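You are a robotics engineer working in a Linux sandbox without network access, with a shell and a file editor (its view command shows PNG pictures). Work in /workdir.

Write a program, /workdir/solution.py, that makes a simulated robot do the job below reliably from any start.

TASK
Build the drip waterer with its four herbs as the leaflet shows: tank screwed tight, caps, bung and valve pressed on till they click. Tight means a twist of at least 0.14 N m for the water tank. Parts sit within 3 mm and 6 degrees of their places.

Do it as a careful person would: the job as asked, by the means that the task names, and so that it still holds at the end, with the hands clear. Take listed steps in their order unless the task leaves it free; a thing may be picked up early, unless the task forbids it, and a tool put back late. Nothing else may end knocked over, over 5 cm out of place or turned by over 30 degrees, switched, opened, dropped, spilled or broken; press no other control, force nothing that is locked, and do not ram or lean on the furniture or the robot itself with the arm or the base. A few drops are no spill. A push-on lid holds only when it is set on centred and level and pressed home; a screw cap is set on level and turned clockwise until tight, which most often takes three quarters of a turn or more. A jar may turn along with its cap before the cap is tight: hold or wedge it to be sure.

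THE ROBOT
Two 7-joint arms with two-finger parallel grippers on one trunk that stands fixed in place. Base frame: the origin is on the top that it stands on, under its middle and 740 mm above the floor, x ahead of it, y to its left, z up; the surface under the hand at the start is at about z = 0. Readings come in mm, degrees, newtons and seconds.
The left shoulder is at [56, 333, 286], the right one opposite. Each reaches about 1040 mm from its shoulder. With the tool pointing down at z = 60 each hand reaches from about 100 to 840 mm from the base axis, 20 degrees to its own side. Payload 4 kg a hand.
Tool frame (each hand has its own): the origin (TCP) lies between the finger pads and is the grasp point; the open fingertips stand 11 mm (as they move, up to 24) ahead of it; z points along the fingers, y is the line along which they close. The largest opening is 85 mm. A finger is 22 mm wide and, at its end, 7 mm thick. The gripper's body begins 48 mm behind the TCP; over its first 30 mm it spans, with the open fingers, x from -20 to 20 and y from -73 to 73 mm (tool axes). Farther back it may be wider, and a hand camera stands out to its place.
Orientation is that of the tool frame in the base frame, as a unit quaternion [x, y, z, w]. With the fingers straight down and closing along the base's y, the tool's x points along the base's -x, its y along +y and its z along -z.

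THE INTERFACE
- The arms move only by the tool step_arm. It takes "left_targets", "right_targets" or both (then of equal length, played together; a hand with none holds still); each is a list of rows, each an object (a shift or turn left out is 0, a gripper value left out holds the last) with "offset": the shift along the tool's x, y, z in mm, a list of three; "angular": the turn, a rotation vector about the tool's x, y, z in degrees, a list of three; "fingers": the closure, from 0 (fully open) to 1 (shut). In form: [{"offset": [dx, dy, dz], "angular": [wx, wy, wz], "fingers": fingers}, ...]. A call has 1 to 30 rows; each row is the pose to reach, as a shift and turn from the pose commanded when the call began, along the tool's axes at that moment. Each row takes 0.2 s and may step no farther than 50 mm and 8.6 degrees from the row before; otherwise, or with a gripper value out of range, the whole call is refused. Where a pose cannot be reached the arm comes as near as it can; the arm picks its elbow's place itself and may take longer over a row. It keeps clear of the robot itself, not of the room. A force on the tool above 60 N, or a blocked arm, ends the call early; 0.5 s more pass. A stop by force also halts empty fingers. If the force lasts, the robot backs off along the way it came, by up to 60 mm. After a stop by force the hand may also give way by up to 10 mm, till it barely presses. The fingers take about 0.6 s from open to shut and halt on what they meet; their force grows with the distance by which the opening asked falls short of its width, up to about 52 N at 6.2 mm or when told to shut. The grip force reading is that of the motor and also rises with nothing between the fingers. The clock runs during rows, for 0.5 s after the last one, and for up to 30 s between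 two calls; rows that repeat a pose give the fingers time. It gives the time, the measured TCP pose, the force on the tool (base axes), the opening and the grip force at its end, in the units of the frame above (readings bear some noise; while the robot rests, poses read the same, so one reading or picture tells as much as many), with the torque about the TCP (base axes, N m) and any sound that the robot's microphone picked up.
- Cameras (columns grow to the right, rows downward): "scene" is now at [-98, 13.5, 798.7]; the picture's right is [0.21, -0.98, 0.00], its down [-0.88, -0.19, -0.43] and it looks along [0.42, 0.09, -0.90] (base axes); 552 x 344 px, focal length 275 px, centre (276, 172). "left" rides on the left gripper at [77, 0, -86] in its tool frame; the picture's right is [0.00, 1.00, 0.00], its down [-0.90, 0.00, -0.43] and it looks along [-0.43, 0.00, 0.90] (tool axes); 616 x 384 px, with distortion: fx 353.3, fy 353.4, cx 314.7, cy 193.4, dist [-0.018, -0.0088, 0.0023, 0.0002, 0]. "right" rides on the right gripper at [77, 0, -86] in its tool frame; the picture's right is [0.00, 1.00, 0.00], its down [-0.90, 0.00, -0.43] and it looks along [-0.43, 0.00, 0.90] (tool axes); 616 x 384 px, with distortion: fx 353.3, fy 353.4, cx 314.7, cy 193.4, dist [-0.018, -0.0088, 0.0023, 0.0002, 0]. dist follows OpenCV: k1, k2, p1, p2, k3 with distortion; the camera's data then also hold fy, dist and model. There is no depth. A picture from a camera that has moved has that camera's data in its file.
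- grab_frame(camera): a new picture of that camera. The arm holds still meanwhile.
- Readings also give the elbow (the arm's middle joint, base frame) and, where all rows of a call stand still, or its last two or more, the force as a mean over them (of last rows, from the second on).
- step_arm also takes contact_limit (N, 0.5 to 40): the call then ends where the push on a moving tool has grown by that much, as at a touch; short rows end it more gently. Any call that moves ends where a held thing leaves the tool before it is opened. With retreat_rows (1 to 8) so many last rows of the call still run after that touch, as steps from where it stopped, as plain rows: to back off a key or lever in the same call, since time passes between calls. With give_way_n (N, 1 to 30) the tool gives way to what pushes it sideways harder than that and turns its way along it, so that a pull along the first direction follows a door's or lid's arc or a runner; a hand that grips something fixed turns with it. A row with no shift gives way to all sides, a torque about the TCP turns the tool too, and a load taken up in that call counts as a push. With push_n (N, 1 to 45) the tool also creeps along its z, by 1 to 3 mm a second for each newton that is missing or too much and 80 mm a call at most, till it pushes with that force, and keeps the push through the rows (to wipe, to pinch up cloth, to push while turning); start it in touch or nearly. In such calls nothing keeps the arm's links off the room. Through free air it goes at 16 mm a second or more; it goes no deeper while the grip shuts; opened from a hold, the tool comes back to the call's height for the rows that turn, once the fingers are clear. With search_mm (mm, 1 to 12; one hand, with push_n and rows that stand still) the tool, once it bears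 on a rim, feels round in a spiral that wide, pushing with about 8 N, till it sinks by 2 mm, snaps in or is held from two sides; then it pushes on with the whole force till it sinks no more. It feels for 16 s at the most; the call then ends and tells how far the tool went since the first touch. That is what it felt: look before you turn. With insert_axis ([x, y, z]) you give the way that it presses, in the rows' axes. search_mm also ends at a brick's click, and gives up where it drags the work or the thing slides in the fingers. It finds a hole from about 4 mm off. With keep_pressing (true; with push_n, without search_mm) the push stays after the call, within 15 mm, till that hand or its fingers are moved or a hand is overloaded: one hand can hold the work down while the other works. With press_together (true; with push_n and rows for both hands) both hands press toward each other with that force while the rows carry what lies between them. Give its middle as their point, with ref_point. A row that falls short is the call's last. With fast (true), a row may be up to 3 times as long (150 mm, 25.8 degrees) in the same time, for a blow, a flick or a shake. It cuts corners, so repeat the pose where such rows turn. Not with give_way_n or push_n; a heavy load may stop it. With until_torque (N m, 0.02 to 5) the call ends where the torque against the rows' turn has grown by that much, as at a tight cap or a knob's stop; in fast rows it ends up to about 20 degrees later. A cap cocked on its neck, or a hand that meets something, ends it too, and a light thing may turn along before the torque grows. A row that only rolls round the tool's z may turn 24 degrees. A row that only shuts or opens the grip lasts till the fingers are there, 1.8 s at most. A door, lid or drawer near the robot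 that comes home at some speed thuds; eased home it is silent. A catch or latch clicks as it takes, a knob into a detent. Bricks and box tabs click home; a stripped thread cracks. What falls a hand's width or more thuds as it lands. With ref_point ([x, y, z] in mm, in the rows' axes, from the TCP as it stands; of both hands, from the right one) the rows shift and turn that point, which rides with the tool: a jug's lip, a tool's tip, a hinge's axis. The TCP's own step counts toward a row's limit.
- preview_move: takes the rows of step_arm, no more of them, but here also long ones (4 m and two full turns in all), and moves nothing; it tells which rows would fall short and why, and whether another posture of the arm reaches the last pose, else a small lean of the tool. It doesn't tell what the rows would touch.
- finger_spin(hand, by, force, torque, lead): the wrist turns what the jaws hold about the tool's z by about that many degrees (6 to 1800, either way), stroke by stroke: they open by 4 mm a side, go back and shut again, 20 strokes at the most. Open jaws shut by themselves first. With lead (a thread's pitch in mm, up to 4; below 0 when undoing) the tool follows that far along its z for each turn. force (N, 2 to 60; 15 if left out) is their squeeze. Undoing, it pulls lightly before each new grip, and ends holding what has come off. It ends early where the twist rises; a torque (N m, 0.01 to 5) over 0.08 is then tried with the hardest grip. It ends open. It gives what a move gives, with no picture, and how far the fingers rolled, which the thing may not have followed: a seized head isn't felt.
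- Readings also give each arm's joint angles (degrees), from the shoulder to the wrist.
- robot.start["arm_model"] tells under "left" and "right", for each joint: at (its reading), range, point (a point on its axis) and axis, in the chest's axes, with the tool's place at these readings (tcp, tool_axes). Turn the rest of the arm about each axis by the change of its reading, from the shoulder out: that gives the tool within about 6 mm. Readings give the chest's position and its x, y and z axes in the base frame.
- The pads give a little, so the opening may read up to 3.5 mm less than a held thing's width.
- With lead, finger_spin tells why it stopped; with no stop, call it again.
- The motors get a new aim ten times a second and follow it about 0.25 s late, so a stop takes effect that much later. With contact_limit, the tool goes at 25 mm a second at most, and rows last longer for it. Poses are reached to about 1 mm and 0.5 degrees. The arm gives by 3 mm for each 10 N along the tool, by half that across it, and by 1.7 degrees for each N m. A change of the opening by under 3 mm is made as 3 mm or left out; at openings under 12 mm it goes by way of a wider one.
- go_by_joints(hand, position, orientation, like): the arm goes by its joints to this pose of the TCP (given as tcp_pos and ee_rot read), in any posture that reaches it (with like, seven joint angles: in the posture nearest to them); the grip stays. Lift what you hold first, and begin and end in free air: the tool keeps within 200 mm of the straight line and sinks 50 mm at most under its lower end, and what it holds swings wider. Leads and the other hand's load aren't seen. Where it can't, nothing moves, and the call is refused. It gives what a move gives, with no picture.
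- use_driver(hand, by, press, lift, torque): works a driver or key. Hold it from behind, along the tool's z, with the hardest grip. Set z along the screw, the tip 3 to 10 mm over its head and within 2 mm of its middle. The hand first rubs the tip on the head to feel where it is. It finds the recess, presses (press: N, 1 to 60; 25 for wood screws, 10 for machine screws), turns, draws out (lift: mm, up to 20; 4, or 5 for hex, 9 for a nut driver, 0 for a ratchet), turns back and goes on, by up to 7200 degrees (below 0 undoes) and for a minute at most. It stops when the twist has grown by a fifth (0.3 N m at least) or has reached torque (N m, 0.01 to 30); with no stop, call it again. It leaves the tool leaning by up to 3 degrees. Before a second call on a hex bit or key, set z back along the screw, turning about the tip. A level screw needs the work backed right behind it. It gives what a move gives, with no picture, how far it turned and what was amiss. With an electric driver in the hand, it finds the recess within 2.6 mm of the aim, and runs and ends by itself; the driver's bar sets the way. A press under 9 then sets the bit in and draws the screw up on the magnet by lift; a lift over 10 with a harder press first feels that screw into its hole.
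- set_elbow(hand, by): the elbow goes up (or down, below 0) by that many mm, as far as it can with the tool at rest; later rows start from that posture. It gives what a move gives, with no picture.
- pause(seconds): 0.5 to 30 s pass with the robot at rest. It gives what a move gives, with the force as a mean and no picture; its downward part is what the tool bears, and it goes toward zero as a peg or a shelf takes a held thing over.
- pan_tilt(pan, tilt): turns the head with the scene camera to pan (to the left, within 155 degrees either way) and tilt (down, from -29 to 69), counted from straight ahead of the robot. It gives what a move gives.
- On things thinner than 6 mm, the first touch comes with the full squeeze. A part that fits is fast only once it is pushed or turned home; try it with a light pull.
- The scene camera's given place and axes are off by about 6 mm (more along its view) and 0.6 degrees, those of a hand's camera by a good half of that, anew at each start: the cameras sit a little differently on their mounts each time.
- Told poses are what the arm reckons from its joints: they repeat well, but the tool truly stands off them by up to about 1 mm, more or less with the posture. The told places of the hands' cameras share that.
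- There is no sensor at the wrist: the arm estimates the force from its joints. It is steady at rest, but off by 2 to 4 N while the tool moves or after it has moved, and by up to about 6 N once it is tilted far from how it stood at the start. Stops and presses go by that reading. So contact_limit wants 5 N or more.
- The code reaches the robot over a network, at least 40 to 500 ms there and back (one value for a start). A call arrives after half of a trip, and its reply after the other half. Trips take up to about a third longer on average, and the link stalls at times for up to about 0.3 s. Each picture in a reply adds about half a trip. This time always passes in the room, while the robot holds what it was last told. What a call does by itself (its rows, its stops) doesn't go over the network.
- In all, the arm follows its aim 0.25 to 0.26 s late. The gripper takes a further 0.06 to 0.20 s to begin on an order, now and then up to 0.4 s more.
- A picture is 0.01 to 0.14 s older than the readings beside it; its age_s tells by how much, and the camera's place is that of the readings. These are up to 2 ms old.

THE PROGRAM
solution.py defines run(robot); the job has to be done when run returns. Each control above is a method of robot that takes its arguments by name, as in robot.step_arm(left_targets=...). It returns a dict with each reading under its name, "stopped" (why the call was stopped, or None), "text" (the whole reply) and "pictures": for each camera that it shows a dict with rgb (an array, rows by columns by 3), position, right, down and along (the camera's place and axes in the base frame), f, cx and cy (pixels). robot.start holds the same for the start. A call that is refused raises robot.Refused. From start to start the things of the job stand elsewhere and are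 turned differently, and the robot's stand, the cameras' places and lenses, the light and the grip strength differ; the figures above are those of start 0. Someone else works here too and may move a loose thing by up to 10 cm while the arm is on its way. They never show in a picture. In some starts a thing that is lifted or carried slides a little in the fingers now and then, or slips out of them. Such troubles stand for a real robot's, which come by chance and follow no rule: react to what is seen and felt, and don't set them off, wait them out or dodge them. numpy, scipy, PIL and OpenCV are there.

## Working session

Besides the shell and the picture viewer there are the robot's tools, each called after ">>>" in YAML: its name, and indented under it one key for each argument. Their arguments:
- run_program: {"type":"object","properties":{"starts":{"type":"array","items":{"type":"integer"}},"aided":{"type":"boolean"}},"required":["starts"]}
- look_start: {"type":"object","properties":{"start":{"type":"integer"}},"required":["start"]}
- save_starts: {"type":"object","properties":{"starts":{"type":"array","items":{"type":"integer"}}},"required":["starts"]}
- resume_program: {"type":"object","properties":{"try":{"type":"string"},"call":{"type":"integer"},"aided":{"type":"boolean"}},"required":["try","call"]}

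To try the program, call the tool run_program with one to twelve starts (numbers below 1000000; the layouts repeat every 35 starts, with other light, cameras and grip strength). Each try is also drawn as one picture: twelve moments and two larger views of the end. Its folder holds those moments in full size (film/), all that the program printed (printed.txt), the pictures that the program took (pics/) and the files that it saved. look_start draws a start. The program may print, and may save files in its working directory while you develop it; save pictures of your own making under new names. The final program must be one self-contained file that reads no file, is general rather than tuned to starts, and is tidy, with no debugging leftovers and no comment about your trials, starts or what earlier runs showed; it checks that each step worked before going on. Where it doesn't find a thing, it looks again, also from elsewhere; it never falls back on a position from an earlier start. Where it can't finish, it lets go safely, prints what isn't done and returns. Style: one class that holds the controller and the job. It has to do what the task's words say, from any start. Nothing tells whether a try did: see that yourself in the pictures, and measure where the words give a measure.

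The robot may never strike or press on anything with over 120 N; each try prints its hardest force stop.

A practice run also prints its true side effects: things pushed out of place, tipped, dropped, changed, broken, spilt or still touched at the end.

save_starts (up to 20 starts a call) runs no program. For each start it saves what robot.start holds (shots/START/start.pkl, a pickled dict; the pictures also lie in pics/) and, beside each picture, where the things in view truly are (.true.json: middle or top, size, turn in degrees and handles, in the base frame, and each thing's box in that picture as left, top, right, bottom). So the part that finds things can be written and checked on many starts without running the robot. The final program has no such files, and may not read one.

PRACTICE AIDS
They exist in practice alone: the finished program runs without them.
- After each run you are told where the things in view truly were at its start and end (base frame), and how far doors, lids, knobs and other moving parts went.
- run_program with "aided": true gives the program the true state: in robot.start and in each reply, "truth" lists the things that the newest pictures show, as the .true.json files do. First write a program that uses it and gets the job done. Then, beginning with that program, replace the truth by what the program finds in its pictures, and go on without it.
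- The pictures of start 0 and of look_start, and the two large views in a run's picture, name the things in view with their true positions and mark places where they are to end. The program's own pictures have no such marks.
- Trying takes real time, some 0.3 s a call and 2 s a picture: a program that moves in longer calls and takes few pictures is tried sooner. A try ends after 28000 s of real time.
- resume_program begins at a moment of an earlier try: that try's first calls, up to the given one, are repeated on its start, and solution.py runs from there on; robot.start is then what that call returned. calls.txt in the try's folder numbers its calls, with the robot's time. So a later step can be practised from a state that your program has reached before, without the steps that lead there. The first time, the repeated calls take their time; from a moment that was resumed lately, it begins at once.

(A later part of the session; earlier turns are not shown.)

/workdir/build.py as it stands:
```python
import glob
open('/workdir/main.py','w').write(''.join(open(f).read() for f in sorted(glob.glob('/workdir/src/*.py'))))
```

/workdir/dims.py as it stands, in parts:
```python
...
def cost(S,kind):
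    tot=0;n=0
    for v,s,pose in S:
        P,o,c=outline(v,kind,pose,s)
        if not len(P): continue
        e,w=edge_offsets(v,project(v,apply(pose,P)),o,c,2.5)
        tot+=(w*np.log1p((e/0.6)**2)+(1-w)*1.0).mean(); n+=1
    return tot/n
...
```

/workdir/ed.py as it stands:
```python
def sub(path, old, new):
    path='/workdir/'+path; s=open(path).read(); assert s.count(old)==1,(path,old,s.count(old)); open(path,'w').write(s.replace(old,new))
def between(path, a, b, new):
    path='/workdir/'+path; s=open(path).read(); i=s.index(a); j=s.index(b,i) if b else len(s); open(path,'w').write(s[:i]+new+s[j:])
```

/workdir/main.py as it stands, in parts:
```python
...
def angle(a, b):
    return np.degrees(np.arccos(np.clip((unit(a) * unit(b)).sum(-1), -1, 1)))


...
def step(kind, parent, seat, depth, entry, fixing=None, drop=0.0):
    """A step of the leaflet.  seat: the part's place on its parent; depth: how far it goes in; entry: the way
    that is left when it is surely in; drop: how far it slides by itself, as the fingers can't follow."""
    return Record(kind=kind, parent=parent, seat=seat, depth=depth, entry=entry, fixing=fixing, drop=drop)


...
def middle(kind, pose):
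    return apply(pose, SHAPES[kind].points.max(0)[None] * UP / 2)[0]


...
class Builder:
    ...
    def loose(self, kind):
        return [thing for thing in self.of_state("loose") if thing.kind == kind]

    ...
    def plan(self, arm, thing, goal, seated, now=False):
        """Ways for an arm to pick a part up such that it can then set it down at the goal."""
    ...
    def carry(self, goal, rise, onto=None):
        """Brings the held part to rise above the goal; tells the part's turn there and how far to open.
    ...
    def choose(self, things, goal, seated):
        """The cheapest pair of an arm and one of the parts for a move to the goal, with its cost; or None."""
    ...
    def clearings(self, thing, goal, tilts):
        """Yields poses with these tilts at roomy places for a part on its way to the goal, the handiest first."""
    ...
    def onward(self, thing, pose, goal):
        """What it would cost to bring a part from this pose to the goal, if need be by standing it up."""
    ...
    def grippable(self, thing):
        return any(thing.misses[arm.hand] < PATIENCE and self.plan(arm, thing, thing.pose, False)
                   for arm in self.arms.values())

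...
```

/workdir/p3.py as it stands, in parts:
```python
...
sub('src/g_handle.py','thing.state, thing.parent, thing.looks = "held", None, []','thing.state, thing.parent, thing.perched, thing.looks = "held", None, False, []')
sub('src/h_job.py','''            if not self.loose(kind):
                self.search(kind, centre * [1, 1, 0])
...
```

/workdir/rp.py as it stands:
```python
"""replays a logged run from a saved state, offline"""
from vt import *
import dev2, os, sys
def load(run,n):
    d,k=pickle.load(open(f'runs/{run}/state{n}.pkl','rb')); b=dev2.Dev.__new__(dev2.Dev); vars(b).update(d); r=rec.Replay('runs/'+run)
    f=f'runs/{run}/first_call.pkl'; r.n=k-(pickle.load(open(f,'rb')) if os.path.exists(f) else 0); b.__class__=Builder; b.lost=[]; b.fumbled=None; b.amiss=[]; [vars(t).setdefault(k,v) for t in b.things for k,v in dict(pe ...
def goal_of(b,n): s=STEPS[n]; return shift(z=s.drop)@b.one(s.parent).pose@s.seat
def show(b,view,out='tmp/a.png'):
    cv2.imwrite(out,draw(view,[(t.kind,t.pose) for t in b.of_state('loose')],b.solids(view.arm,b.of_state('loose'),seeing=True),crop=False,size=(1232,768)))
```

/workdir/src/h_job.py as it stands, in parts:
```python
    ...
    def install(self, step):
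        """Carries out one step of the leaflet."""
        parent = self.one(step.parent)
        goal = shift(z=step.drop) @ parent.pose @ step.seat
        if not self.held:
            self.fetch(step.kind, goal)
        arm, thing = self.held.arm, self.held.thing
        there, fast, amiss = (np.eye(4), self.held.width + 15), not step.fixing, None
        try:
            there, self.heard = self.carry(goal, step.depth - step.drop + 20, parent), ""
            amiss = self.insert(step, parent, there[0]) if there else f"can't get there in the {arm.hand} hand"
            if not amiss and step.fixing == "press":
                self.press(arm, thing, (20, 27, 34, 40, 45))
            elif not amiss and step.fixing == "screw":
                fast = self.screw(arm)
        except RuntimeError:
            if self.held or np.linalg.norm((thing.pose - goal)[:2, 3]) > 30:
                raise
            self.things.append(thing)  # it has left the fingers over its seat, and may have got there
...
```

```bash
cd /workdir; python3 - <<'E'
from ed import *
sub('src/h_job.py','''        there, fast, amiss = (np.eye(4), self.held.width + 15), not step.fixing, None
        try:
            there, self.heard = self.carry(goal, step.depth - step.drop + 20, parent), ""
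''','''        there, fast, amiss, self.heard = (np.eye(4), self.held.width + 15), not step.fixing, None, ""
        try:
            there = self.carry(goal, step.depth - step.drop + 20, parent)
''')
E
python3 build.py; grep -n "heard" src/*.py; cat src/d_arm.py
```

```text
src/d_arm.py:12:        self.heard = ""
src/d_arm.py:240:        self.heard += reply.get("heard") or ""
src/h_job.py:204:        """Pushes harder and harder, tipping along with the seat, till a snap has been heard; then eases off."""
src/h_job.py:208:            if "snap" not in self.heard:
src/h_job.py:268:        there, fast, amiss, self.heard = (np.eye(4), self.held.width + 15), not step.fixing, None, ""
src/h_job.py:296:            if "snap" not in self.heard:
src/h_job.py:298:            fast = "snap" in self.heard


class Builder:
    """The controller of both arms, and the job."""

    def __init__(self, robot):
        self.robot = robot
        self.readings = dict(robot.start)
        self.arms = {hand: self.arm_model(hand) for hand in HANDS}
        self.things = []
        self.held = None
        self.heard = ""
        self.lost = []
        self.fumbled = None
        self.amiss = []
        self.random = np.random.default_rng(0)

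    # ------------------------------------------------------------------- kinematics

    def arm_model(self, hand):
        model, chest = self.readings["arm_model"][hand], np.array(self.readings["chest position"]) * UP
        axes, tool = unit(np.array(model["axis"], float)), shift(*np.add(model["tcp"], chest))
        tool[:3, :3] = Rotation.from_matrix(np.transpose(model["tool_axes"])).as_matrix()
        arm = Record(hand=hand, at=np.array(model["at"]), axes=axes, points=np.add(model["point"], chest), tool=tool,
                     limits=np.array(model["range"], float), cross=np.array([np.cross(np.eye(3), a) for a in axes]),
                     mount=None, trust=0.0, parked=False)
        arm.limits[:3] = [-155, 155], [-55, 126], [-155, 155]  # beyond these, the robot may pick another posture
        straight, points, axes = (value[0] for value in self.forward(arm, np.zeros((1, 7))))
        arm.straight, arm.signs = straight[:3, :3], np.sign(axes[range(7), [2, 1, 2, 1, 2, 1, 2]])
        arm.shoulder = np.r_[points[0, :2], points[1, 2]]
        arm.lengths = np.diff([points[1, 2], points[3, 2], points[5, 2], straight[2, 3]])
        arm.column = [lathe([(0, 48), (230, 48)], at=shift(*points[0, :2])),
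                      lathe([(200, 70), (340, 70)], at=shift(*points[0, :2]))]
        return arm

    @staticmethod
    def forward(arm, joints):
        """Tool poses, and the joints' points and axes, for rows of joint angles."""
        angles = np.radians(joints - arm.at)[:, :, None, None]
        turns = np.eye(3) + np.sin(angles) * arm.cross + (1 - np.cos(angles)) * (arm.cross @ arm.cross)
        pose, points, axes = np.tile(np.eye(4), (len(joints), 1, 1)), [], []
        for k in range(7):
            points.append(pose[:, :3, :3] @ arm.points[k] + pose[:, :3, 3])
            axes.append(pose[:, :3, :3] @ arm.axes[k])
            pose[:, :3, :3] = pose[:, :3, :3] @ turns[:, k]
            pose[:, :3, 3] = points[k] - pose[:, :3, :3] @ arm.points[k]
        return pose @ arm.tool, np.stack(points, 1), np.stack(axes, 1)

    def follow(self, arm, joints, tools, rounds=5):
        """Moves the joints by the least amount to the tool poses; also tells which get there."""
        for _ in range(rounds):
            now, points, axes = self.forward(arm, joints)
            spin = tools[:, :3, :3] @ now[:, :3, :3].transpose(0, 2, 1)
            error = np.c_[(tools - now)[:, :3, 3] / 1000, (spin - spin.transpose(0, 2, 1))[:, [2, 0, 1], [1, 2, 0]] / 2]
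            slopes = np.concatenate([np.cross(axes, now[:, None, :3, 3] - points) / 1000, axes], 2)
            square = slopes.transpose(0, 2, 1) @ slopes + 1e-5 * np.eye(6)
            step = np.degrees(slopes @ np.linalg.solve(square, error[..., None]))[..., 0]
            joints = joints + step * np.minimum(1, 20 / (np.abs(step).max(1, keepdims=True) + 1e-9))
        spare = np.minimum(joints - arm.limits[:, 0], arm.limits[:, 1] - joints)
        return joints, (np.abs(error).max(1) < 1e-3) & np.all(spare > [6, 4, 6, 2.5, 6, 4, 6], 1) & (joints[:, 3] > 16)

    def postures(self, arm, tools):
        """Joint angles that reach the tool poses, with the elbow swung to many places, and each one's pose."""
        upper, fore, hand = arm.lengths
        reach = tools[:, :3, 3] - hand * tools[:, :3, 2] - arm.shoulder
        bends = ((reach ** 2).sum(1) - upper ** 2 - fore ** 2) / (2 * upper * fore)
        pairs = grid(np.flatnonzero((bends > -0.85) & (bends < 0.97)), np.arange(-90, 91, 18))
        index, swing = pairs[:, 0], np.radians(pairs[:, 1:])
        bend, out = np.arccos(bends[index, None]), unit(reach[index])
        high = unit(UP - out * out[:, 2:])
        high = np.cos(swing) * high + np.sin(swing) * np.cross(out, high)
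        lift = np.arctan2(fore * np.sin(bend), upper + fore * np.cos(bend))
        frames = [np.stack([np.sin(a) * out - np.cos(a) * high, np.cross(high, out),
                            np.cos(a) * out + np.sin(a) * high], 2) for a in (lift, lift - bend)]
        wrist = frames[1].transpose(0, 2, 1) @ tools[index, :3, :3] @ arm.straight.T
        seeds = np.vstack([np.c_[a, bend, b] for a in zyz(frames[0]) for b in zyz(wrist)])
        index = np.tile(index, 4)
        joints, good = self.follow(arm, (np.degrees(seeds) * arm.signs + 180) % 360 - 180, tools[index], 4)
        return joints[good], index[good]

    # --------------------------------------------------------------------- readings

    def joints(self, arm):
        return np.array(self.readings[arm.hand + "_joint angles"], float)

    def tool(self, arm):
        pose = shift(*self.readings[arm.hand + "_tcp_pos"])
        pose[:3, :3] = Rotation.from_quat(self.readings[arm.hand + "_ee_rot"]).as_matrix()
        return pose

    def opening(self, arm):
        return float(np.clip(self.readings[arm.hand + "_opening"], 0, 85))

    def other(self, arm):
        return self.arms[HANDS[arm.hand == HANDS[0]]]

    # ------------------------------------------------------------------- free space

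    def links(self, arm, joints):
        """The upper arm and the forearm."""
        points = self.forward(arm, joints[None])[1][0]
        pieces = []
        for start, end, radius in ((points[1], points[3], 68), (points[3], points[5], 62)):
            at = shift(*start) @ turn(*angle(UP, end - start) * unit(np.cross(UP, end - start)))
            pieces.append(lathe([(-50, radius), (np.linalg.norm(end - start) + 50, radius)], at=at, sides=8))
        return pieces

    def solids(self, arm=None, without=(), seeing=False, now=True):
        """What is in the way of an arm or a camera: now, or else once the other arm is parked."""
        placed = [(thing.pose, piece) for thing in self.things if thing.state != ("unseen" if seeing else "held")
                  and not any(thing is skipped for skipped in without) for piece in SHAPES[thing.kind].pieces]
        placed += [(np.eye(4), piece) for piece in (MAST if seeing else MAST + HEAD_ROOM)]
        for each in self.arms.values():
            placed += [(np.eye(4), piece) for piece in each.column]
            if seeing or each is not arm:
                placed += [(np.eye(4), piece) for piece in self.links(each, self.joints(each) if now else PARKED)]
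            if seeing or (now and each is not arm):
                body = HAND_BODY[:1] if each is arm else HAND_BODY
                placed += [(self.tool(each), piece) for piece in body + fingers(self.opening(each))]
        return gather(placed)

    @staticmethod
    def hand_balls(opening, cargo=None):
        """Balls that fill the hand and what it carries, a (kind, pose in the tool) pair."""
        centres, radii = balls(fingers(opening) + HAND_BODY)
        if cargo is None:
            return centres, radii
        inner, sizes = balls(SHAPES[cargo[0]].pieces)
        return np.vstack([centres, apply(cargo[1], inner)]), np.r_[radii, sizes]

    @staticmethod
    def hand_gaps(tools, hand, solids):
        """Room between the hand, at each tool pose, and each of the solids near it."""
        centres, radii = hand
        size = (np.linalg.norm(centres + 110 * UP, axis=1) + radii).max()
        near = (gaps(apply(tools, -110 * UP[None]), np.array([size]), solids) < 40).any(0)
        near[0] = True
        return gaps(apply(tools, centres), radii, Record(**{key: part[near] for key, part in vars(solids).items()}))

    def arm_gaps(self, arm, joints, solids):
        """The least room between the links and the solids, or between the hand and its own upper arm."""
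        tools, points, _ = self.forward(arm, joints)
        shoulder, elbow, wrist = points[:, 1, None], points[:, 3, None], points[:, 5, None]
        upper = shoulder + np.array([0.45, 0.65, 0.85, 1])[:, None] * (elbow - shoulder)
        fore = elbow + np.array([0.2, 0.4, 0.6, 0.8, 1])[:, None] * (wrist - elbow)
        room = gaps(np.concatenate([upper, fore], 1), np.array([55, 55, 68, 74, 66, 52, 50, 58, 64.0]), solids).min(1)
        hand = apply(tools, np.array([[0, 0, -10], [0, 0, -80], [55, 0, -120], [0, 0, -190.0]]))
        own = np.linalg.norm(hand[:, :, None] - upper[:, None], axis=3).min((1, 2)) - 125
        return np.minimum(room, own)

    def options(self, arm, starts, ends, hands, solids, near=0.5, then=np.eye(4)):
        """Postures for straight moves from the start poses to the end poses, with their costs in seconds.

        hands: the hand's balls on the way and at the end; then: a further move that the arm has to be able to make.
        """
        steps = [(starts, hands[0], 8.0), (0.6 * starts + 0.4 * ends, hands[0], near),
                 (0.25 * starts + 0.75 * ends, hands[0], near), (ends, hands[0], near), (ends, hands[1], near)]
        alive, cost = np.arange(len(starts)), np.zeros(len(starts))
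        for tools, hand, least in steps[::-1]:
            if len(alive):
                room = self.hand_gaps(tools[alive], hand, solids)
                cost[alive] += 2 * np.exp(-np.maximum(room[:, 1:], 0) / 6).sum(1)
                alive = alive[room.min(1) > least]
        first, index = self.postures(arm, starts[alive])
        index = alive[index]
        last, good = self.follow(arm, first, ends[index], 4)
        beyond, fine = self.follow(arm, last, then @ ends[index], 3)
        first, last, beyond, index = (values[good & fine] for values in (first, last, beyond, index))
        if not len(index):
            return None
        room = np.minimum(self.arm_gaps(arm, first, solids), self.arm_gaps(arm, last, solids))
        spare = np.min([np.minimum(q - arm.limits[:, 0], arm.limits[:, 1] - q) for q in (first, last, beyond)], axis=0)
        cost = (cost[index] + 20 * np.exp(-room / 25) + (8 * np.exp(-spare / [12, 6, 12, 3, 12, 6, 12])).sum(1)
                + np.exp(-np.minimum(np.abs(first), np.abs(last))[:, [1, 5]] / 10) @ [4, 12]
                + np.abs(last - first).max(1) / 8)
        good = room > 12
        return Record(joints=first[good], index=index[good], cost=cost[good]) if good.any() else None

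    @staticmethod
    def duration(a, b):
        return cdist(np.atleast_2d(a), np.atleast_2d(b), "chebyshev") / 20

    def route(self, arm, goal):
        """Joint angles to pass on a free way from here to the goal, or None."""
        solids = self.solids(arm)
        cargo = (self.held.thing.kind, self.held.grip) if self.held and self.held.arm is arm else None
        hand = self.hand_balls(self.opening(arm), cargo)

        def room(joints):
            tools = self.forward(arm, joints)[0]
            free = np.minimum(self.hand_gaps(tools, hand, solids).min(1), self.arm_gaps(arm, joints, solids))
            return np.minimum(free, tools[:, 0, 3] - self.one("bench").pose[0, 3] - BAY[0, 0]) if cargo else free

        def passable(a, b):
            tcp = self.forward(arm, np.linspace(a, b, 9))[0][:, :3, 3]
            length = max(np.linalg.norm(np.diff(tcp, axis=0), axis=1).sum(), 4 * np.abs(b - a).max())
            joints = np.linspace(a, b, 3 + int(length / 14))
            from_ends = np.abs(joints[:, None] - ends).max(2)
            needed = np.minimum(16, (at_ends - 1 + 0.7 * from_ends).min(1))
            return all(np.all(room(joints[k::3]) > needed[k::3]) for k in (1, 0, 2))

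        ends = np.array([self.joints(arm), goal])
        at_ends, tools, nodes, raised = room(ends), self.forward(arm, ends)[0], [ends], ends
        for height in (50, 110, 180, 260):
            raised, good = self.follow(arm, raised, shift(z=height) @ tools, 6)
            nodes.append(raised[good])
        nodes, verdicts = np.vstack(nodes), {}
        for scatter in (0, 10, 20, 30, 45, 15, 60):
            if scatter:
                share = np.clip(self.random.uniform(-0.4, 1.4, (80, 1)), 0, 1)
                extra = ends[0] + share * (ends[1] - ends[0]) + self.random.normal(0, scatter, (80, 7))
                extra = np.clip(extra, arm.limits[:, 0] + 10, arm.limits[:, 1] - 10)
                nodes = np.vstack([nodes, extra[room(extra) > 30][:24]])
            times = self.duration(nodes, nodes) + cdist(nodes, nodes) / 200 + 1
            for (a, b), verdict in verdicts.items():
                times[a, b] = times[b, a] = times[a, b] * verdict
            for _ in range(40):
                before = dijkstra(times, indices=0, return_predecessors=True)[1]
                if before[1] < 0:
                    break
                path = [1]
                while path[0]:
                    path.insert(0, before[path[0]])
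                for a, b in zip(path, path[1:]):
                    if (a, b) not in verdicts:
                        verdicts[a, b] = passable(nodes[a], nodes[b])
                    if not verdicts[a, b]:
                        times[a, b] = times[b, a] = 0
                        break
                else:
                    return nodes[path[1:]]
        return None

    # ----------------------------------------------------------------------- motion

    def command(self, name, **arguments):
        """Calls the robot, keeps the readings and notices when a held part has gone."""
        reply = getattr(self.robot, name)(**arguments)
        self.readings.update(reply)
        self.heard += reply.get("heard") or ""
        if self.held:
            arm, thing = self.held.arm, self.held.thing
            thing.pose = self.tool(arm) @ self.held.grip
            if self.opening(arm) < self.held.width - 3.4 or "left the tool" in (reply.get("stopped") or ""):
                self.forget(thing)
                self.held, self.fumbled, form = None, arm, SHAPES[thing.kind]
                form.rests, form.falls = form.rests + form.falls, ()
                raise RuntimeError(f"the {thing.kind} slipped out of the fingers")
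        return reply

    def glide(self, arm, *goals, pace=30.0, opening=None, **limits):
        """Moves the tool straight to each pose in turn, by up to pace mm a row."""
        moves = [np.zeros(6)]
        for goal in goals:
            move = untwist(inverse(self.tool(arm)) @ goal)
            way = move - moves[-1]
            count = int(max(np.linalg.norm(way[:3]) / pace, np.linalg.norm(way[3:]) / 6)) + 1
            moves += list(np.linspace(moves[-1], move, count + 1)[1:])
        grip = {} if opening is None else {"fingers": float(np.clip(1 - opening / 85, 0, 1))}
        rows = [{"offset": list(move[:3]), "angular": list(move[3:]), **grip} for move in moves[1:]]
        return self.command("step_arm", **{arm.hand + "_targets": rows}, **limits)

    def set_fingers(self, arm, opening):
        rows = [{"fingers": float(np.clip(1 - opening / 85, 0, 1))}] * 2
        return self.command("step_arm", **{arm.hand + "_targets": rows})

    def swing(self, arm, goal, stride=140):
        """Moves straight in the joints, in short pieces, as only their ends are sure to lie on that line.

        Tells whether the arm got there; if it meets something, it goes back by a piece.
        """
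        def go(joints):
            tool = self.forward(arm, joints[None])[0][0]
            return self.command("go_by_joints", hand=arm.hand, position=list(tool[:3, 3]), like=list(joints),
                                orientation=list(Rotation.from_matrix(tool[:3, :3]).as_quat()))["stopped"]

        start = self.joints(arm)
        tcp = self.forward(arm, np.linspace(start, goal, 11))[0][:, :3, 3]
        length = np.linalg.norm(np.diff(tcp, axis=0), axis=1).sum() / (2 if tcp[:, 2].min() > 400 else 1)
        line = np.linspace(start, goal, int(max(length, 2 * np.abs(goal - start).max()) / stride) + 2)
        for last, joints in zip(line, line[1:]):
            try:
                if go(joints):
                    go(last)
                    return False
            except self.robot.Refused:
                if stride < 30 or not self.swing(arm, joints, stride / 2.5):
                    return False
            if np.abs(np.subtract(*self.forward(arm, np.array([joints, self.joints(arm)]))[1])).max() > 60:
                return False
        return True

    def travel(self, arm, choices):
        """Goes to the cheapest of the postures that has a free way to it; tells which, or None."""
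        goals, costs = choices.joints, choices.cost.copy()
        for _ in range(5):
            best = np.argmin(costs)
            if np.isinf(costs[best]):
                break
            way = self.route(arm, goals[best])
            if way is not None and all(self.swing(arm, joints) for joints in way):
                return best
            costs[np.abs(goals - goals[best]).max(1) < 35] += np.inf if way is None else 10
        return None

    def park(self, arm):
        """Raises the arm over its own shoulder, where it is out of the other's way."""
        goals = np.array([PARKED + [pan, 0, 0, 0, 0, 0, roll] for pan in (0, -15, 15) for roll in range(-135, 136, 45)])
        room = self.hand_gaps(self.forward(arm, goals)[0], self.hand_balls(85), self.solids(arm)).min(1)
        costs = np.where(room > 20, np.abs(goals - self.joints(arm))[:, 6] / 20 + np.abs(goals[:, 0]), np.inf)
        arm.parked = self.travel(arm, Record(joints=goals, cost=costs)) is not None

    def handover(self, arm):
        """What it costs to work with this arm next."""
        return 12 * (not self.other(arm).parked)

    def engage(self, arm):
        """Makes an arm the working one, with the other parked."""
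        if not self.other(arm).parked:
            self.park(self.other(arm))
        arm.parked = False
```

```bash
cd /workdir; cat dev5.py dev2.py; ls runs | tail -12
```

```text
"""the whole job with a deliberate drop late in the carry of chosen steps"""
import dev2
from dev2 import *
class Dropper(Dev):
    when=None; steps=()
    def drop(b,to):
        arm=b.held.arm; b.when=None; T=b.tool(arm); d=(np.array(to)-T[:3,3])@T[:3,:3]; o=max(0,1-(b.held.width+6)/85); w=b.held.width
        b.robot.step_arm(**{arm.hand+'_targets':[{'offset':list(d*(k+1)/5),'fingers':o} for k in range(5)]})
        b.set_fingers(arm,max(0,w-9)); print('  not dropped')
    def carry(b,goal,rise,onto=None):
        n=b.reached
        if onto and n in b.steps and n not in b.done:
            b.done.add(n); b.goal=goal[:3,3]; b.when=b.rng.uniform(-40,260) if b.late else 40+b.rng.uniform(-0.1,1)*np.linalg.norm((b.goal-b.held.thing.pose[:3,3])[:2])
            if b.rng.random()>b.chance: b.when=None
        r=Builder.carry(b,goal,rise,onto)
        if b.when is not None: b.drop(b.tool(b.held.arm)[:3,3]+[3,3,0])
        return r
    def command(b,name,**k):
        if name=='go_by_joints' and b.held and b.when is not None and b.held.arm.hand==k['hand'] and np.linalg.norm((k['position']-b.goal)[:2])+40<b.when and np.linalg.norm(k['position']-b.tool(b.held.arm)[:3,3])<200: b.drop(k['position'])
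        return Builder.command(b,name,**k)
    def achieve(b,step):
        if not hasattr(b,'done'): b.done=set(); b.rng=np.random.default_rng(int(abs(b.robot.start['left_tcp_pos'][0])*10)+b.seed)
        try: Dev.achieve(b,step)
        except (LookupError,RuntimeError) as e:
            print('  GAVE UP',e); b.drops=getattr(b,'drops',[])+[('gave up',b.reached)]
            if step.kind in('post','cross','tank','strainer','lid') or b.held: raise
            b.forget(*[t for t in b.loose(step.kind) if t.perched]); b.lost=[]
def run(robot,steps,seed=0,late=False,chance=1,**k):
    Dropper.late=late; Dropper.chance=chance; Dropper.steps=steps; Dropper.seed=seed; dev2.run(robot,Dev=Dropper,**k)
"""dev harness: logs estimates against truth, saves states for resuming"""
from main import *
import main, pickle, os, sys, time, traceback
from rec import Rec
np.set_printoptions(precision=1,suppress=True,linewidth=220)
NAMES={'waterer base':'base','square post':'post','pipe cross':'cross','potted herb':'herb','dripper':'dripper','tank strainer':'strainer','tank lid':'lid','dripper cap':'cap','water tank':'tank','drain bung':'bung','air valve':'valve'}
def truth_list(r):
    T=r.get('truth') or []
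    return T['things'] if isinstance(T,dict) else T
class Dev(Builder):
    truth={}
    def picture(s,arm=None):
        v=Builder.picture(s,arm); s.truth={'truth':s.robot.last.get('truth')}; v.n=s.robot.n; return v
    def true(s,kind,near):
        T=[t for t in truth_list(s.truth) if NAMES.get(t['name'])==kind]
        return min(T,key=lambda t:np.linalg.norm(np.array(t['centre'])-near)) if T else None
    def fit(s,view,thing,spread,frame=None,reach=3.0):
        f=Builder.fit(s,view,thing,spread,frame,reach); who=sys._getframe(1).f_code.co_name
        c=middle(thing.kind,f.pose); t=s.true(thing.kind,c)
        pickle.dump(Record(n=view.n,who=who,kind=thing.kind,state=thing.state,pose=thing.pose,spread=spread,frame=frame,reach=reach,fit=f,solids=s.solids(view.arm,[thing],seeing=True),camera=view.camera,hand=view.arm.hand,tool=s.tool(view.arm),opening=s.opening(view.arm),true=t),FF); FF.flush()
        if who!='fit_held' or spread[0]<1: print(f'  [{view.n}] {who} {thing.kind} sup {f.support:.2f} n {f.count} ch',f.change,'at',c,'err',t and (c-t['centre']),t and (t['yaw'],t['tilt']))
        return f
    def measure_held(s,view):
        g=s.held.grip; r=Builder.measure_held(s,view); th=s.held.thing; c=middle(th.kind,th.pose); t=s.true(th.kind,c)
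        print(f'  [{view.n}] held {th.kind}','SLID' if r else 'slide',untwist(s.held.grip@inverse(g)),'err',t and (c-t['centre']),t and t['tilt']); return r
    def note(s,text):
        r=s.readings; h=(s.held.arm.hand if s.held else s.lasthand); print('   ',text,'| t',r['time_s'],h,r[h+'_tcp_pos'],'F',r[h+'_wrist_force'],'M',r[h+'_moment'],'o',r[h+'_opening'])
    def pick(s,arm,thing,goal,seated):
        s.lastkind=thing.kind; print('  pick',arm.hand,thing.kind,middle(thing.kind,thing.pose),'seated' if seated else ('to',goal[:3,3],goal[:3,2])); r=Builder.pick(s,arm,thing,goal,seated)
        print('   picked',r,'o',s.opening(arm),'tilt %.0f'%angle(s.tool(arm)[:3,2],-UP)); return r
    def find_bench(b):
        Builder.find_bench(b); b.command('pan_tilt',pan=0,tilt=-29); b.robot.grab_frame(camera='scene')
    def search(b,kind,centre):
        print('  search',kind,centre,'call',b.robot.n); b.sought=[]; Builder.search(b,kind,centre); t=b.things[-1]; c=middle(t.kind,t.pose); T=b.true(kind,c)
        if b.missing(kind): print('  NOT FOUND',kind,b.robot.n,'seen',b.sought[-1:]); r=(kind,'unfound',b.sought[-1:])
        else: print('  FOUND',t.kind,c,round(angle(t.pose[:3,2],UP)),'perched' if t.perched else '','true',T and (T['centre'],T['tilt']),b.robot.n); r=(kind,T and (T['centre'][2],T['tilt']),'P'*t.perched)
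        b.drops=getattr(b,'drops',[])+[r]
    def spot(b,view,sure=None):
        Builder.spot(b,view,sure)
        for t in truth_list(b.truth):
            k=NAMES.get(t['name'])
            if k and hasattr(b,'sought') and all(np.linalg.norm(middle(k,x.pose)-t['centre'])>12 for x in b.things if x.kind==k): b.sought.append((k,t['centre'],t['tilt'],view.n))
    def confirm(b,view,t):
        r=Builder.confirm(b,view,t); c=middle(t.kind,t.pose); T=b.true(t.kind,c); print('  confirm',view.n,r,t.kind,c,round(angle(t.pose[:3,2],UP)),t.pose[:2,2],T and (T['centre'],T['tilt'])); return r
    def examine(b,kind,place): print('  examine',kind,place,b.robot.n); Builder.examine(b,kind,place)
    def achieve(b,step):
        try: Builder.achieve(b,step)
        except LookupError: traceback.print_exc(limit=-2,file=sys.stdout); raise
    def survey(b):
        Builder.survey(b); print('things',[(t.kind,round(float(t.quality),2)) for t in b.things if t.quality<0.6],len(b.things),'bench',b.one('bench').pose[:2,3]-b.one('post').pose[:2,3])
    def shove(s,arm,t,st,way): print(f'  nudge {t.kind} {arm.hand} {middle(t.kind,t.pose)[:2].round()} by {way[:2].round()} tool {st[:3,2].round(1)}'); return Builder.shove(s,arm,t,st,way)
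    def engage(s,arm):
        s.lasthand=arm.hand; return Builder.engage(s,arm)
    def install(s,step):
        n=next(k for k,x in enumerate(STEPS) if x is step)
        print('==',n,step.kind,'call',s.robot.n,'t',s.readings['time_s'],'cpu %.0f'%time.process_time())
        if not os.path.exists(f'state{n}.pkl'):
            d={k:v for k,v in vars(s).items() if k not in('robot','truth')}; d['readings']={k:v for k,v in s.readings.items() if k!='pictures'}
            d['lost']=[]; keep=[t.looks for t in s.things]
            for t in s.things: t.looks=[]
            pickle.dump((d,s.robot.n),open(f'state{n}.pkl','wb'))
            for t,l in zip(s.things,keep): t.looks=l
        s.reached=n; return Builder.install(s,step)
    def back_off(s):
        print('  DROP',s.lastkind,'tool',s.tool(s.fumbled)[:3,3],'call',s.robot.n,'dt %.1f'%(s.readings['time_s']-s.lifted),'base',s.one('base').pose[:2,3]); Builder.back_off(s)
    def set_fingers(s,arm,opening):
        r=Builder.set_fingers(s,arm,opening)
        if sys._getframe(1).f_code.co_name=='pick': s.lifted=s.readings['time_s']
        return r
    def verdict(b):
        p=b.one('base').pose[:3,3]; b.command('pan_tilt',pan=float(np.degrees(np.arctan2(p[1],p[0]+120))),tilt=55); T=truth_list(b.robot.grab_frame(camera='scene'))
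        b.command('pan_tilt',pan=0,tilt=-29); [b.robot.grab_frame(camera=c) for c in ('scene','left','right')]
        base=[t for t in T if NAMES.get(t['name'])=='base']
        if not base: return 'no truth'
        B=shift(*base[0]['centre'][:2])@turn(z=base[0]['yaw']); Z=dict(bung=31,herb=58,post=91,cross=169,dripper=168,cap=189,tank=228,strainer=276,lid=299,valve=317); bad=[]; worst=0
        for t in T:
            k=NAMES.get(t['name'])
            if k in Z:
                c=apply(inverse(B),np.array([t['centre']]))[0]; r=np.abs(c[:2])-58*(k in('herb','dripper','cap')) if k!='bung' else np.array([np.linalg.norm(c[:2])-78,0])
                e=np.linalg.norm(np.r_[r,c[2]-Z[k]]); worst=max(worst,e)
                if e>2.9 or t['tilt']>4: bad.append((k,np.r_[r,c[2]-Z[k]].round(1).tolist(),t['tilt']))
                if k=='cross': bad.append(('turn',round((t['yaw']-base[0]['yaw']+45)%90-45)))
        return f'{len(T)} worst {worst:.1f} {bad}'
def run(robot,resume=None,last=99,Dev=Dev):
    global FF
    FF=open('fits.pkl','wb'); out=sys.stdout; sys.stdout=open('log.txt','w',buffering=1); ok=False; b=Dev.__new__(Dev); b.reached=-1; err=''
    try:
        if resume:
            d,n=pickle.load(open(f'/workdir/runs/{resume[0]}/state{resume[1]}.pkl','rb')); b.amiss=[]; b.lost=[]; b.fumbled=None; vars(b).update(d); [vars(t).setdefault(k,v) for t in b.things for k,v in dict(perched=False,inspected=False,bumps=[]).items()]; b.robot=Rec(robot); b.robot.n=b.robot.n0=n; first=resume[1]
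            pickle.dump(n,open('first_call.pkl','wb'))
        else:
            b.__init__(Rec(robot)); first=0
        ok=b.work(STEPS[first:last]); err=b.verdict() if ok else ''
    except Exception as e:
        traceback.print_exc(file=sys.stdout); err=repr(e)[:200]
    sys.stdout=out; print('ok' if ok else 'FAILED',b.reached,err,getattr(b,'drops',''))
043_start65
043_start86
043_start93
044_start102
045_start102
046_start102
047_start0
047_start1
047_start2
047_start3
047_start4
047_start5
```

```bash
cd /workdir; grep -n "==\|nudge\|pick\|FOUND\|Trying\|GAVE" runs/047_start1/log.txt | sed -n 1,70p | cut -c1-170
```

```text
4:== 0 bung call 41 t 72.3 cpu 12
5:  pick right bung [ 509.6 -213.1   10.7] seated
7:   picked False o 85.0 tilt 26
8:  pick right bung [ 511.7 -209.8   12.5] seated
10:   picked True o 23.6 tilt 15
12:Trying again, as the bung slipped out of the fingers.
14:== 0 bung call 70 t 136.8 cpu 20
18:  FOUND bung [339.  -22.5  28.8] 86 perched true None 80
21:Trying again, as the bung is out of reach.
22:== 0 bung call 82 t 175.5 cpu 39
25:Trying again, as the bung is out of reach.
26:== 0 bung call 84 t 182.5 cpu 44
29:Trying again, as the bung is out of reach.
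30:== 0 bung call 86 t 189.2 cpu 49
33:Trying again, as the bung is out of reach.
34:== 0 bung call 88 t 195.9 cpu 54
37:Trying again, as the bung is out of reach.
38:== 0 bung call 90 t 202.5 cpu 59
41:Trying again, as the bung is out of reach.
42:== 0 bung call 92 t 209.1 cpu 64
45:Trying again, as the bung is out of reach.
46:  GAVE UP the bung couldn't be fitted
47:== 1 herb call 94 t 215.6 cpu 69
48:  pick right herb [ 285.5 -122.9   41.5] seated
50:   picked True o 49.6 tilt 0
52:Trying again, as the herb slipped out of the fingers.
54:== 1 herb call 104 t 244.7 cpu 72
57:  FOUND cap [ 170.  -216.3   10. ] 0  true ([225.0, -212.0, 25.0], 81) 107
58:  pick right herb [157.2 -98.7  41.5] seated
61:   picked True o 49.6 tilt 0
67:== 2 herb call 127 t 296.0 cpu 80
69:  FOUND herb [ 224.3 -211.8   25.2] 81  true ([225.0, -212.0, 25.0], 81) 132
70:  pick right herb [ 428.6 -329.2   41.5] seated
72:   picked True o 49.6 tilt 0
74:Trying again, as the herb slipped out of the fingers.
76:== 2 herb call 149 t 346.7 cpu 87
81:  FOUND dripper [ 290.7 -200.7    6.2] 86  true ([225.0, -212.0, 25.0], 81) 153
82:  pick right herb [  28.  -230.3   41.5] seated
84:   picked True o 49.2 tilt 45
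92:== 3 herb call 173 t 396.9 cpu 96
94:  nudge herb right [ 174. -435.] by [ 23. -55.] tool [-0.6  0.  -0.8]
98:  pick left herb [ 226.2 -213.9   25.2] ('to', array([ 557.5, -332.5,    0. ]), array([0., 0., 1.]))
100:   picked True o 49.2 tilt 6
103:  pick left herb [ 557.5 -332.5   41.5] seated
105:   picked True o 49.6 tilt 30
112:== 4 herb call 244 t 578.0 cpu 145
113:  nudge herb left [ 165. -459.] by [-59.  -8.] tool [-0.4 -0.4 -0.8]
115:  nudge herb left [ 101. -447.] by [-48. -37.] tool [-0.4 -0.4 -0.8]
116:Trying again, as the herb is out of reach.
117:== 4 herb call 271 t 664.2 cpu 178
118:Trying again, as the herb is out of reach.
119:== 4 herb call 271 t 664.2 cpu 188
120:Trying again, as the herb is out of reach.
121:== 4 herb call 271 t 664.2 cpu 199
122:Trying again, as the herb is out of reach.
123:== 4 herb call 271 t 664.2 cpu 209
124:Trying again, as the herb is out of reach.
125:== 4 herb call 271 t 664.2 cpu 219
126:Trying again, as the herb is out of reach.
127:== 4 herb call 271 t 664.2 cpu 230
128:Trying again, as the herb is out of reach.
129:== 4 herb call 271 t 664.2 cpu 241
130:Trying again, as the herb is out of reach.
131:  GAVE UP the herb couldn't be fitted
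132:== 5 post call 271 t 664.2 cpu 252
133:  pick left post [ 460.  -204.9   79. ] seated
136:   picked True o 20.0 tilt 0
143:== 6 cross call 290 t 730.5 cpu 253
144:  pick left cross [253.3 329.9  21. ] seated
146:   picked True o 38.0 tilt 15
```

```bash
cd /workdir; cat > t94.py <<'E'
from rp import *
import time
b=load('047_start1',4); goal=goal_of(b,4)
print('bench',b.one('bench').pose[:3,3])
for t in b.loose('herb'):
    print(middle('herb',t.pose),t.pose[:3,2],t.misses,b.grippable(t))
    if t.pose[2,2]<0.9:
        t.misses=dict.fromkeys(HANDS,0)
        for arm in b.arms.values():
            w=b.plan(arm,t,t.pose,False)
            print(arm.hand, w and (len(w.cost),w.cost.min(),set(np.round(angle(w.grips[:,:3,2],-UP)))))
        for k,pose in enumerate(b.clearings(t,goal,(0,))):
            print(pose[:3,3], b.choose([t],pose,False) and 1)
            if k>3: break
        for k,pose in enumerate(b.clearings(t,goal,(81,))):
            c=b.choose([t],pose,False)
            print(pose[:3,3], c and (c[0], b.onward(t,pose,goal)))
            if k>7: break
E
OMP_NUM_THREADS=1 python3 t94.py
```

```text
bench [ 735. -480.    0.]
[ 164.8 -459.    25.2] [ 0.1 -1.   0.2] {'right': 0, 'left': 0} True
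right None
left (8, np.float64(34.848527363133144), {np.float64(105.0)})
[ 182.5 -107.5    0. ] None
[ 557.5 -332.5    0. ] None
[ 307.5 -107.5    0. ] None
[ 407.5 -357.5    0. ] None
[ 282.5 -357.5    0. ] None
[ 141.5 -107.5   18.7] None
[ 182.5 -148.5   18.7] (np.float64(58.63676543812902), np.float64(42.107629415741535))
[ 223.5 -107.5   18.7] (np.float64(48.0850712043243), np.float64(69.42606043311791))
[182.5 -66.5  18.7] (np.float64(48.735927093802694), np.float64(53.702757199871556))
[ 516.5 -332.5   18.7] (np.float64(71.90698223058132), 1000)
[ 557.5 -373.5   18.7] None
[ 598.5 -332.5   18.7] None
[ 557.5 -291.5   18.7] None
[ 266.5 -107.5   18.7] (np.float64(52.30215753703904), np.float64(44.15868376257572))
```

```bash
cd /workdir; grep -H -A2 "nudge" runs/0[2-4]*/log.txt | grep -v "^--" | sed 's/runs\///; s/\/log.txt//' | cut -c1-150 | grep "nudge\|pick \|Trying" | head -70
```

```text
031_start5:  nudge bung right [ 131. -385.] by [  8. -59.] tool [-0.4  0.4 -0.8]
031_start5-  pick right bung [ 137.6 -388.4   12.5] seated
031_start5:  nudge bung left [ 131. -384.] by [ 23. -55.] tool [-0.4 -0.4 -0.8]
031_start5-  pick right bung [ 130.3 -417.1   11.6] seated
033_start14:  nudge dripper right [110.   1.] by [23. 55.] tool [-0.2 -0.2 -0.9]
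033_start14-  pick left dripper [103.4  39.9   6.2] seated
033_start14:  nudge valve right [ 498. -200.] by [ 23. -55.] tool [-0.  0. -1.]
033_start14:  nudge valve right [ 500. -233.] by [ 23. -55.] tool [-0.  0. -1.]
033_start14:  nudge valve right [ 499. -261.] by [ 23. -55.] tool [-0.  0. -1.]
033_start14-  pick right valve [ 497.  -287.8   12.5] seated
033_start14:  nudge valve right [ 494. -292.] by [  8. -59.] tool [-0.  0. -1.]
033_start14-  pick right valve [ 487.8 -340.5    8.7] ('to', array([ 472.5, -410. ,    8.7]), array([0., 1., 0.]))
033_start5:  nudge bung left [ 205. -406.] by [-23. -55.] tool [-0.  -0.6 -0.8]
033_start5-  pick right bung [ 207.4 -449.9   11.7] seated
034_start12:  nudge bung right [ 372. -270.] by [-23.  55.] tool [-0.   0.3 -0.9]
034_start12-  pick left bung [ 364.7 -218.1   10.7] seated
034_start12:  nudge dripper right [ 498. -221.] by [  8. -59.] tool [ 0.  0. -1.]
034_start12:  nudge dripper right [ 497. -272.] by [ 8. 59.] tool [-0.4  0.4 -0.8]
034_start12:  nudge dripper right [ 499. -249.] by [ 8. 59.] tool [-0. -0. -1.]
034_start12:  nudge dripper right [ 496. -238.] by [ 8. 59.] tool [-0. -0. -1.]
034_start12:  nudge dripper right [ 498. -182.] by [  8. -59.] tool [ 0.   0.3 -0.9]
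034_start12:  nudge dripper right [ 492. -232.] by [ 8. 59.] tool [-0.3  0.  -0.9]
034_start12-  pick right dripper [ 503.7 -201.5    6.2] seated
034_start12:  nudge valve right [ 497. -316.] by [ 55. -23.] tool [ 0.   0.3 -0.9]
034_start12-  pick right valve [ 528.8 -310.3    8.7] seated
034_start38:  nudge dripper right [ 634. -932.] by [-59.   8.] tool [ 0.4 -0.4 -0.8]
035_start13:  nudge tank right [289. 434.] by [59. -8.] tool [-0.4  0.4 -0.8]
035_start13:  nudge tank right [311. 452.] by [ 55. -23.] tool [-0.   0.6 -0.8]
035_start13:  nudge tank right [356. 451.] by [-55. -23.] tool [-0.   0.6 -0.8]
035_start13:  nudge tank right [315. 452.] by [ 55. -23.] tool [ 0.   0.3 -0.9]
035_start13:  nudge tank right [354. 452.] by [-55. -23.] tool [-0.   0.6 -0.8]
035_start13:  nudge tank right [314. 455.] by [ 55. -23.] tool [-0.   0.6 -0.8]
035_start13:  nudge tank right [358. 461.] by [-55. -23.] tool [-0.   0.6 -0.8]
035_start13:  nudge tank right [317. 461.] by [ 55. -23.] tool [ 0.   0.6 -0.8]
035_start13-Trying again, as no tank could be picked up.
035_start13:  nudge tank right [356. 465.] by [-55. -23.] tool [-0.   0.6 -0.8]
035_start13:  nudge tank right [315. 464.] by [ 55. -23.] tool [ 0.   0.6 -0.8]
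035_start13:  nudge tank right [355. 467.] by [ 55. -23.] tool [-0.   0.6 -0.8]
036_start0:  nudge herb right [104.  62.] by [ 37. -48.] tool [-0.3  0.  -0.9]
036_start0:  nudge herb right [104.  55.] by [ 48. -37.] tool [-0.3 -0.  -0.9]
036_start0:  nudge herb right [107.  46.] by [ 48. -37.] tool [-0.3 -0.  -0.9]
036_start0:  nudge herb right [111.  35.] by [ 48. -37.] tool [-0.2 -0.2 -0.9]
036_start0:  nudge herb right [113.  32.] by [ 48. -37.] tool [-0.2 -0.2 -0.9]
036_start0:  nudge herb right [114.  28.] by [ 48. -37.] tool [-0.2 -0.2 -0.9]
036_start0:  nudge herb right [116.  24.] by [ 48. -37.] tool [-0.2 -0.2 -0.9]
036_start0:  nudge herb right [117.  19.] by [ 48. -37.] tool [-0.2 -0.2 -0.9]
036_start0:  nudge herb right [117.  16.] by [ 48. -37.] tool [-0.2 -0.2 -0.9]
036_start0-  pick right herb [118.2  11.6  25.2] seated
036_start18:  nudge lid left [447. -76.] by [48. 37.] tool [-0.  0. -1.]
036_start18-  pick left lid [480.6 -35.7  18.6] ('to', array([459.5, -67.5,  22.5]), array([0.9, 0. , 0.5]))
037_start15:  nudge cross left [254. 341.] by [-8. 59.] tool [-0.2  0.2 -0.9]
037_start15-  pick left cross [257.8 387.   21. ] seated
037_start18:  nudge cross left [ 318. -144.] by [-59.   8.] tool [ 0.  0. -1.]
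039_start93:  nudge herb right [152. -12.] by [  8. -59.] tool [-0.  0. -1.]
039_start93-  pick left herb [159.4 -50.   25.2] ('to', array([137.5, 147.5,   0. ]), array([0., 0., 1.]))
047_start1:  nudge herb right [ 174. -435.] by [ 23. -55.] tool [-0.6  0.  -0.8]
047_start1:  nudge herb left [ 165. -459.] by [-59.  -8.] tool [-0.4 -0.4 -0.8]
047_start1:  nudge herb left [ 101. -447.] by [-48. -37.] tool [-0.4 -0.4 -0.8]
047_start1-Trying again, as the herb is out of reach.
047_start1:  nudge dripper right [ 113. -381.] by [37. 48.] tool [-0.8  0.  -0.6]
047_start1:  nudge dripper right [ 114. -381.] by [37. 48.] tool [-0.8  0.  -0.6]
047_start1:  nudge dripper right [ 113. -381.] by [37. 48.] tool [-0.8  0.  -0.6]
047_start1:  nudge dripper right [ 113. -382.] by [37. 48.] tool [-0.8  0.  -0.6]
047_start1:  nudge dripper right [ 113. -382.] by [37. 48.] tool [-0.8  0.  -0.6]
047_start1:  nudge dripper right [ 113. -381.] by [37. 48.] tool [-0.8  0.  -0.6]
047_start1:  nudge dripper right [ 113. -381.] by [37. 48.] tool [-0.8  0.  -0.6]
047_start1:  nudge dripper right [ 115. -382.] by [23. 55.] tool [-0.8  0.  -0.6]
047_start1:  nudge dripper right [ 113. -381.] by [37. 48.] tool [-0.8  0.  -0.6]
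047_start1:  nudge dripper right [ 113. -381.] by [37. 48.] tool [-0.8  0.  -0.6]
047_start1:  nudge dripper right [ 113. -381.] by [37. 48.] tool [-0.8  0.  -0.6]
```

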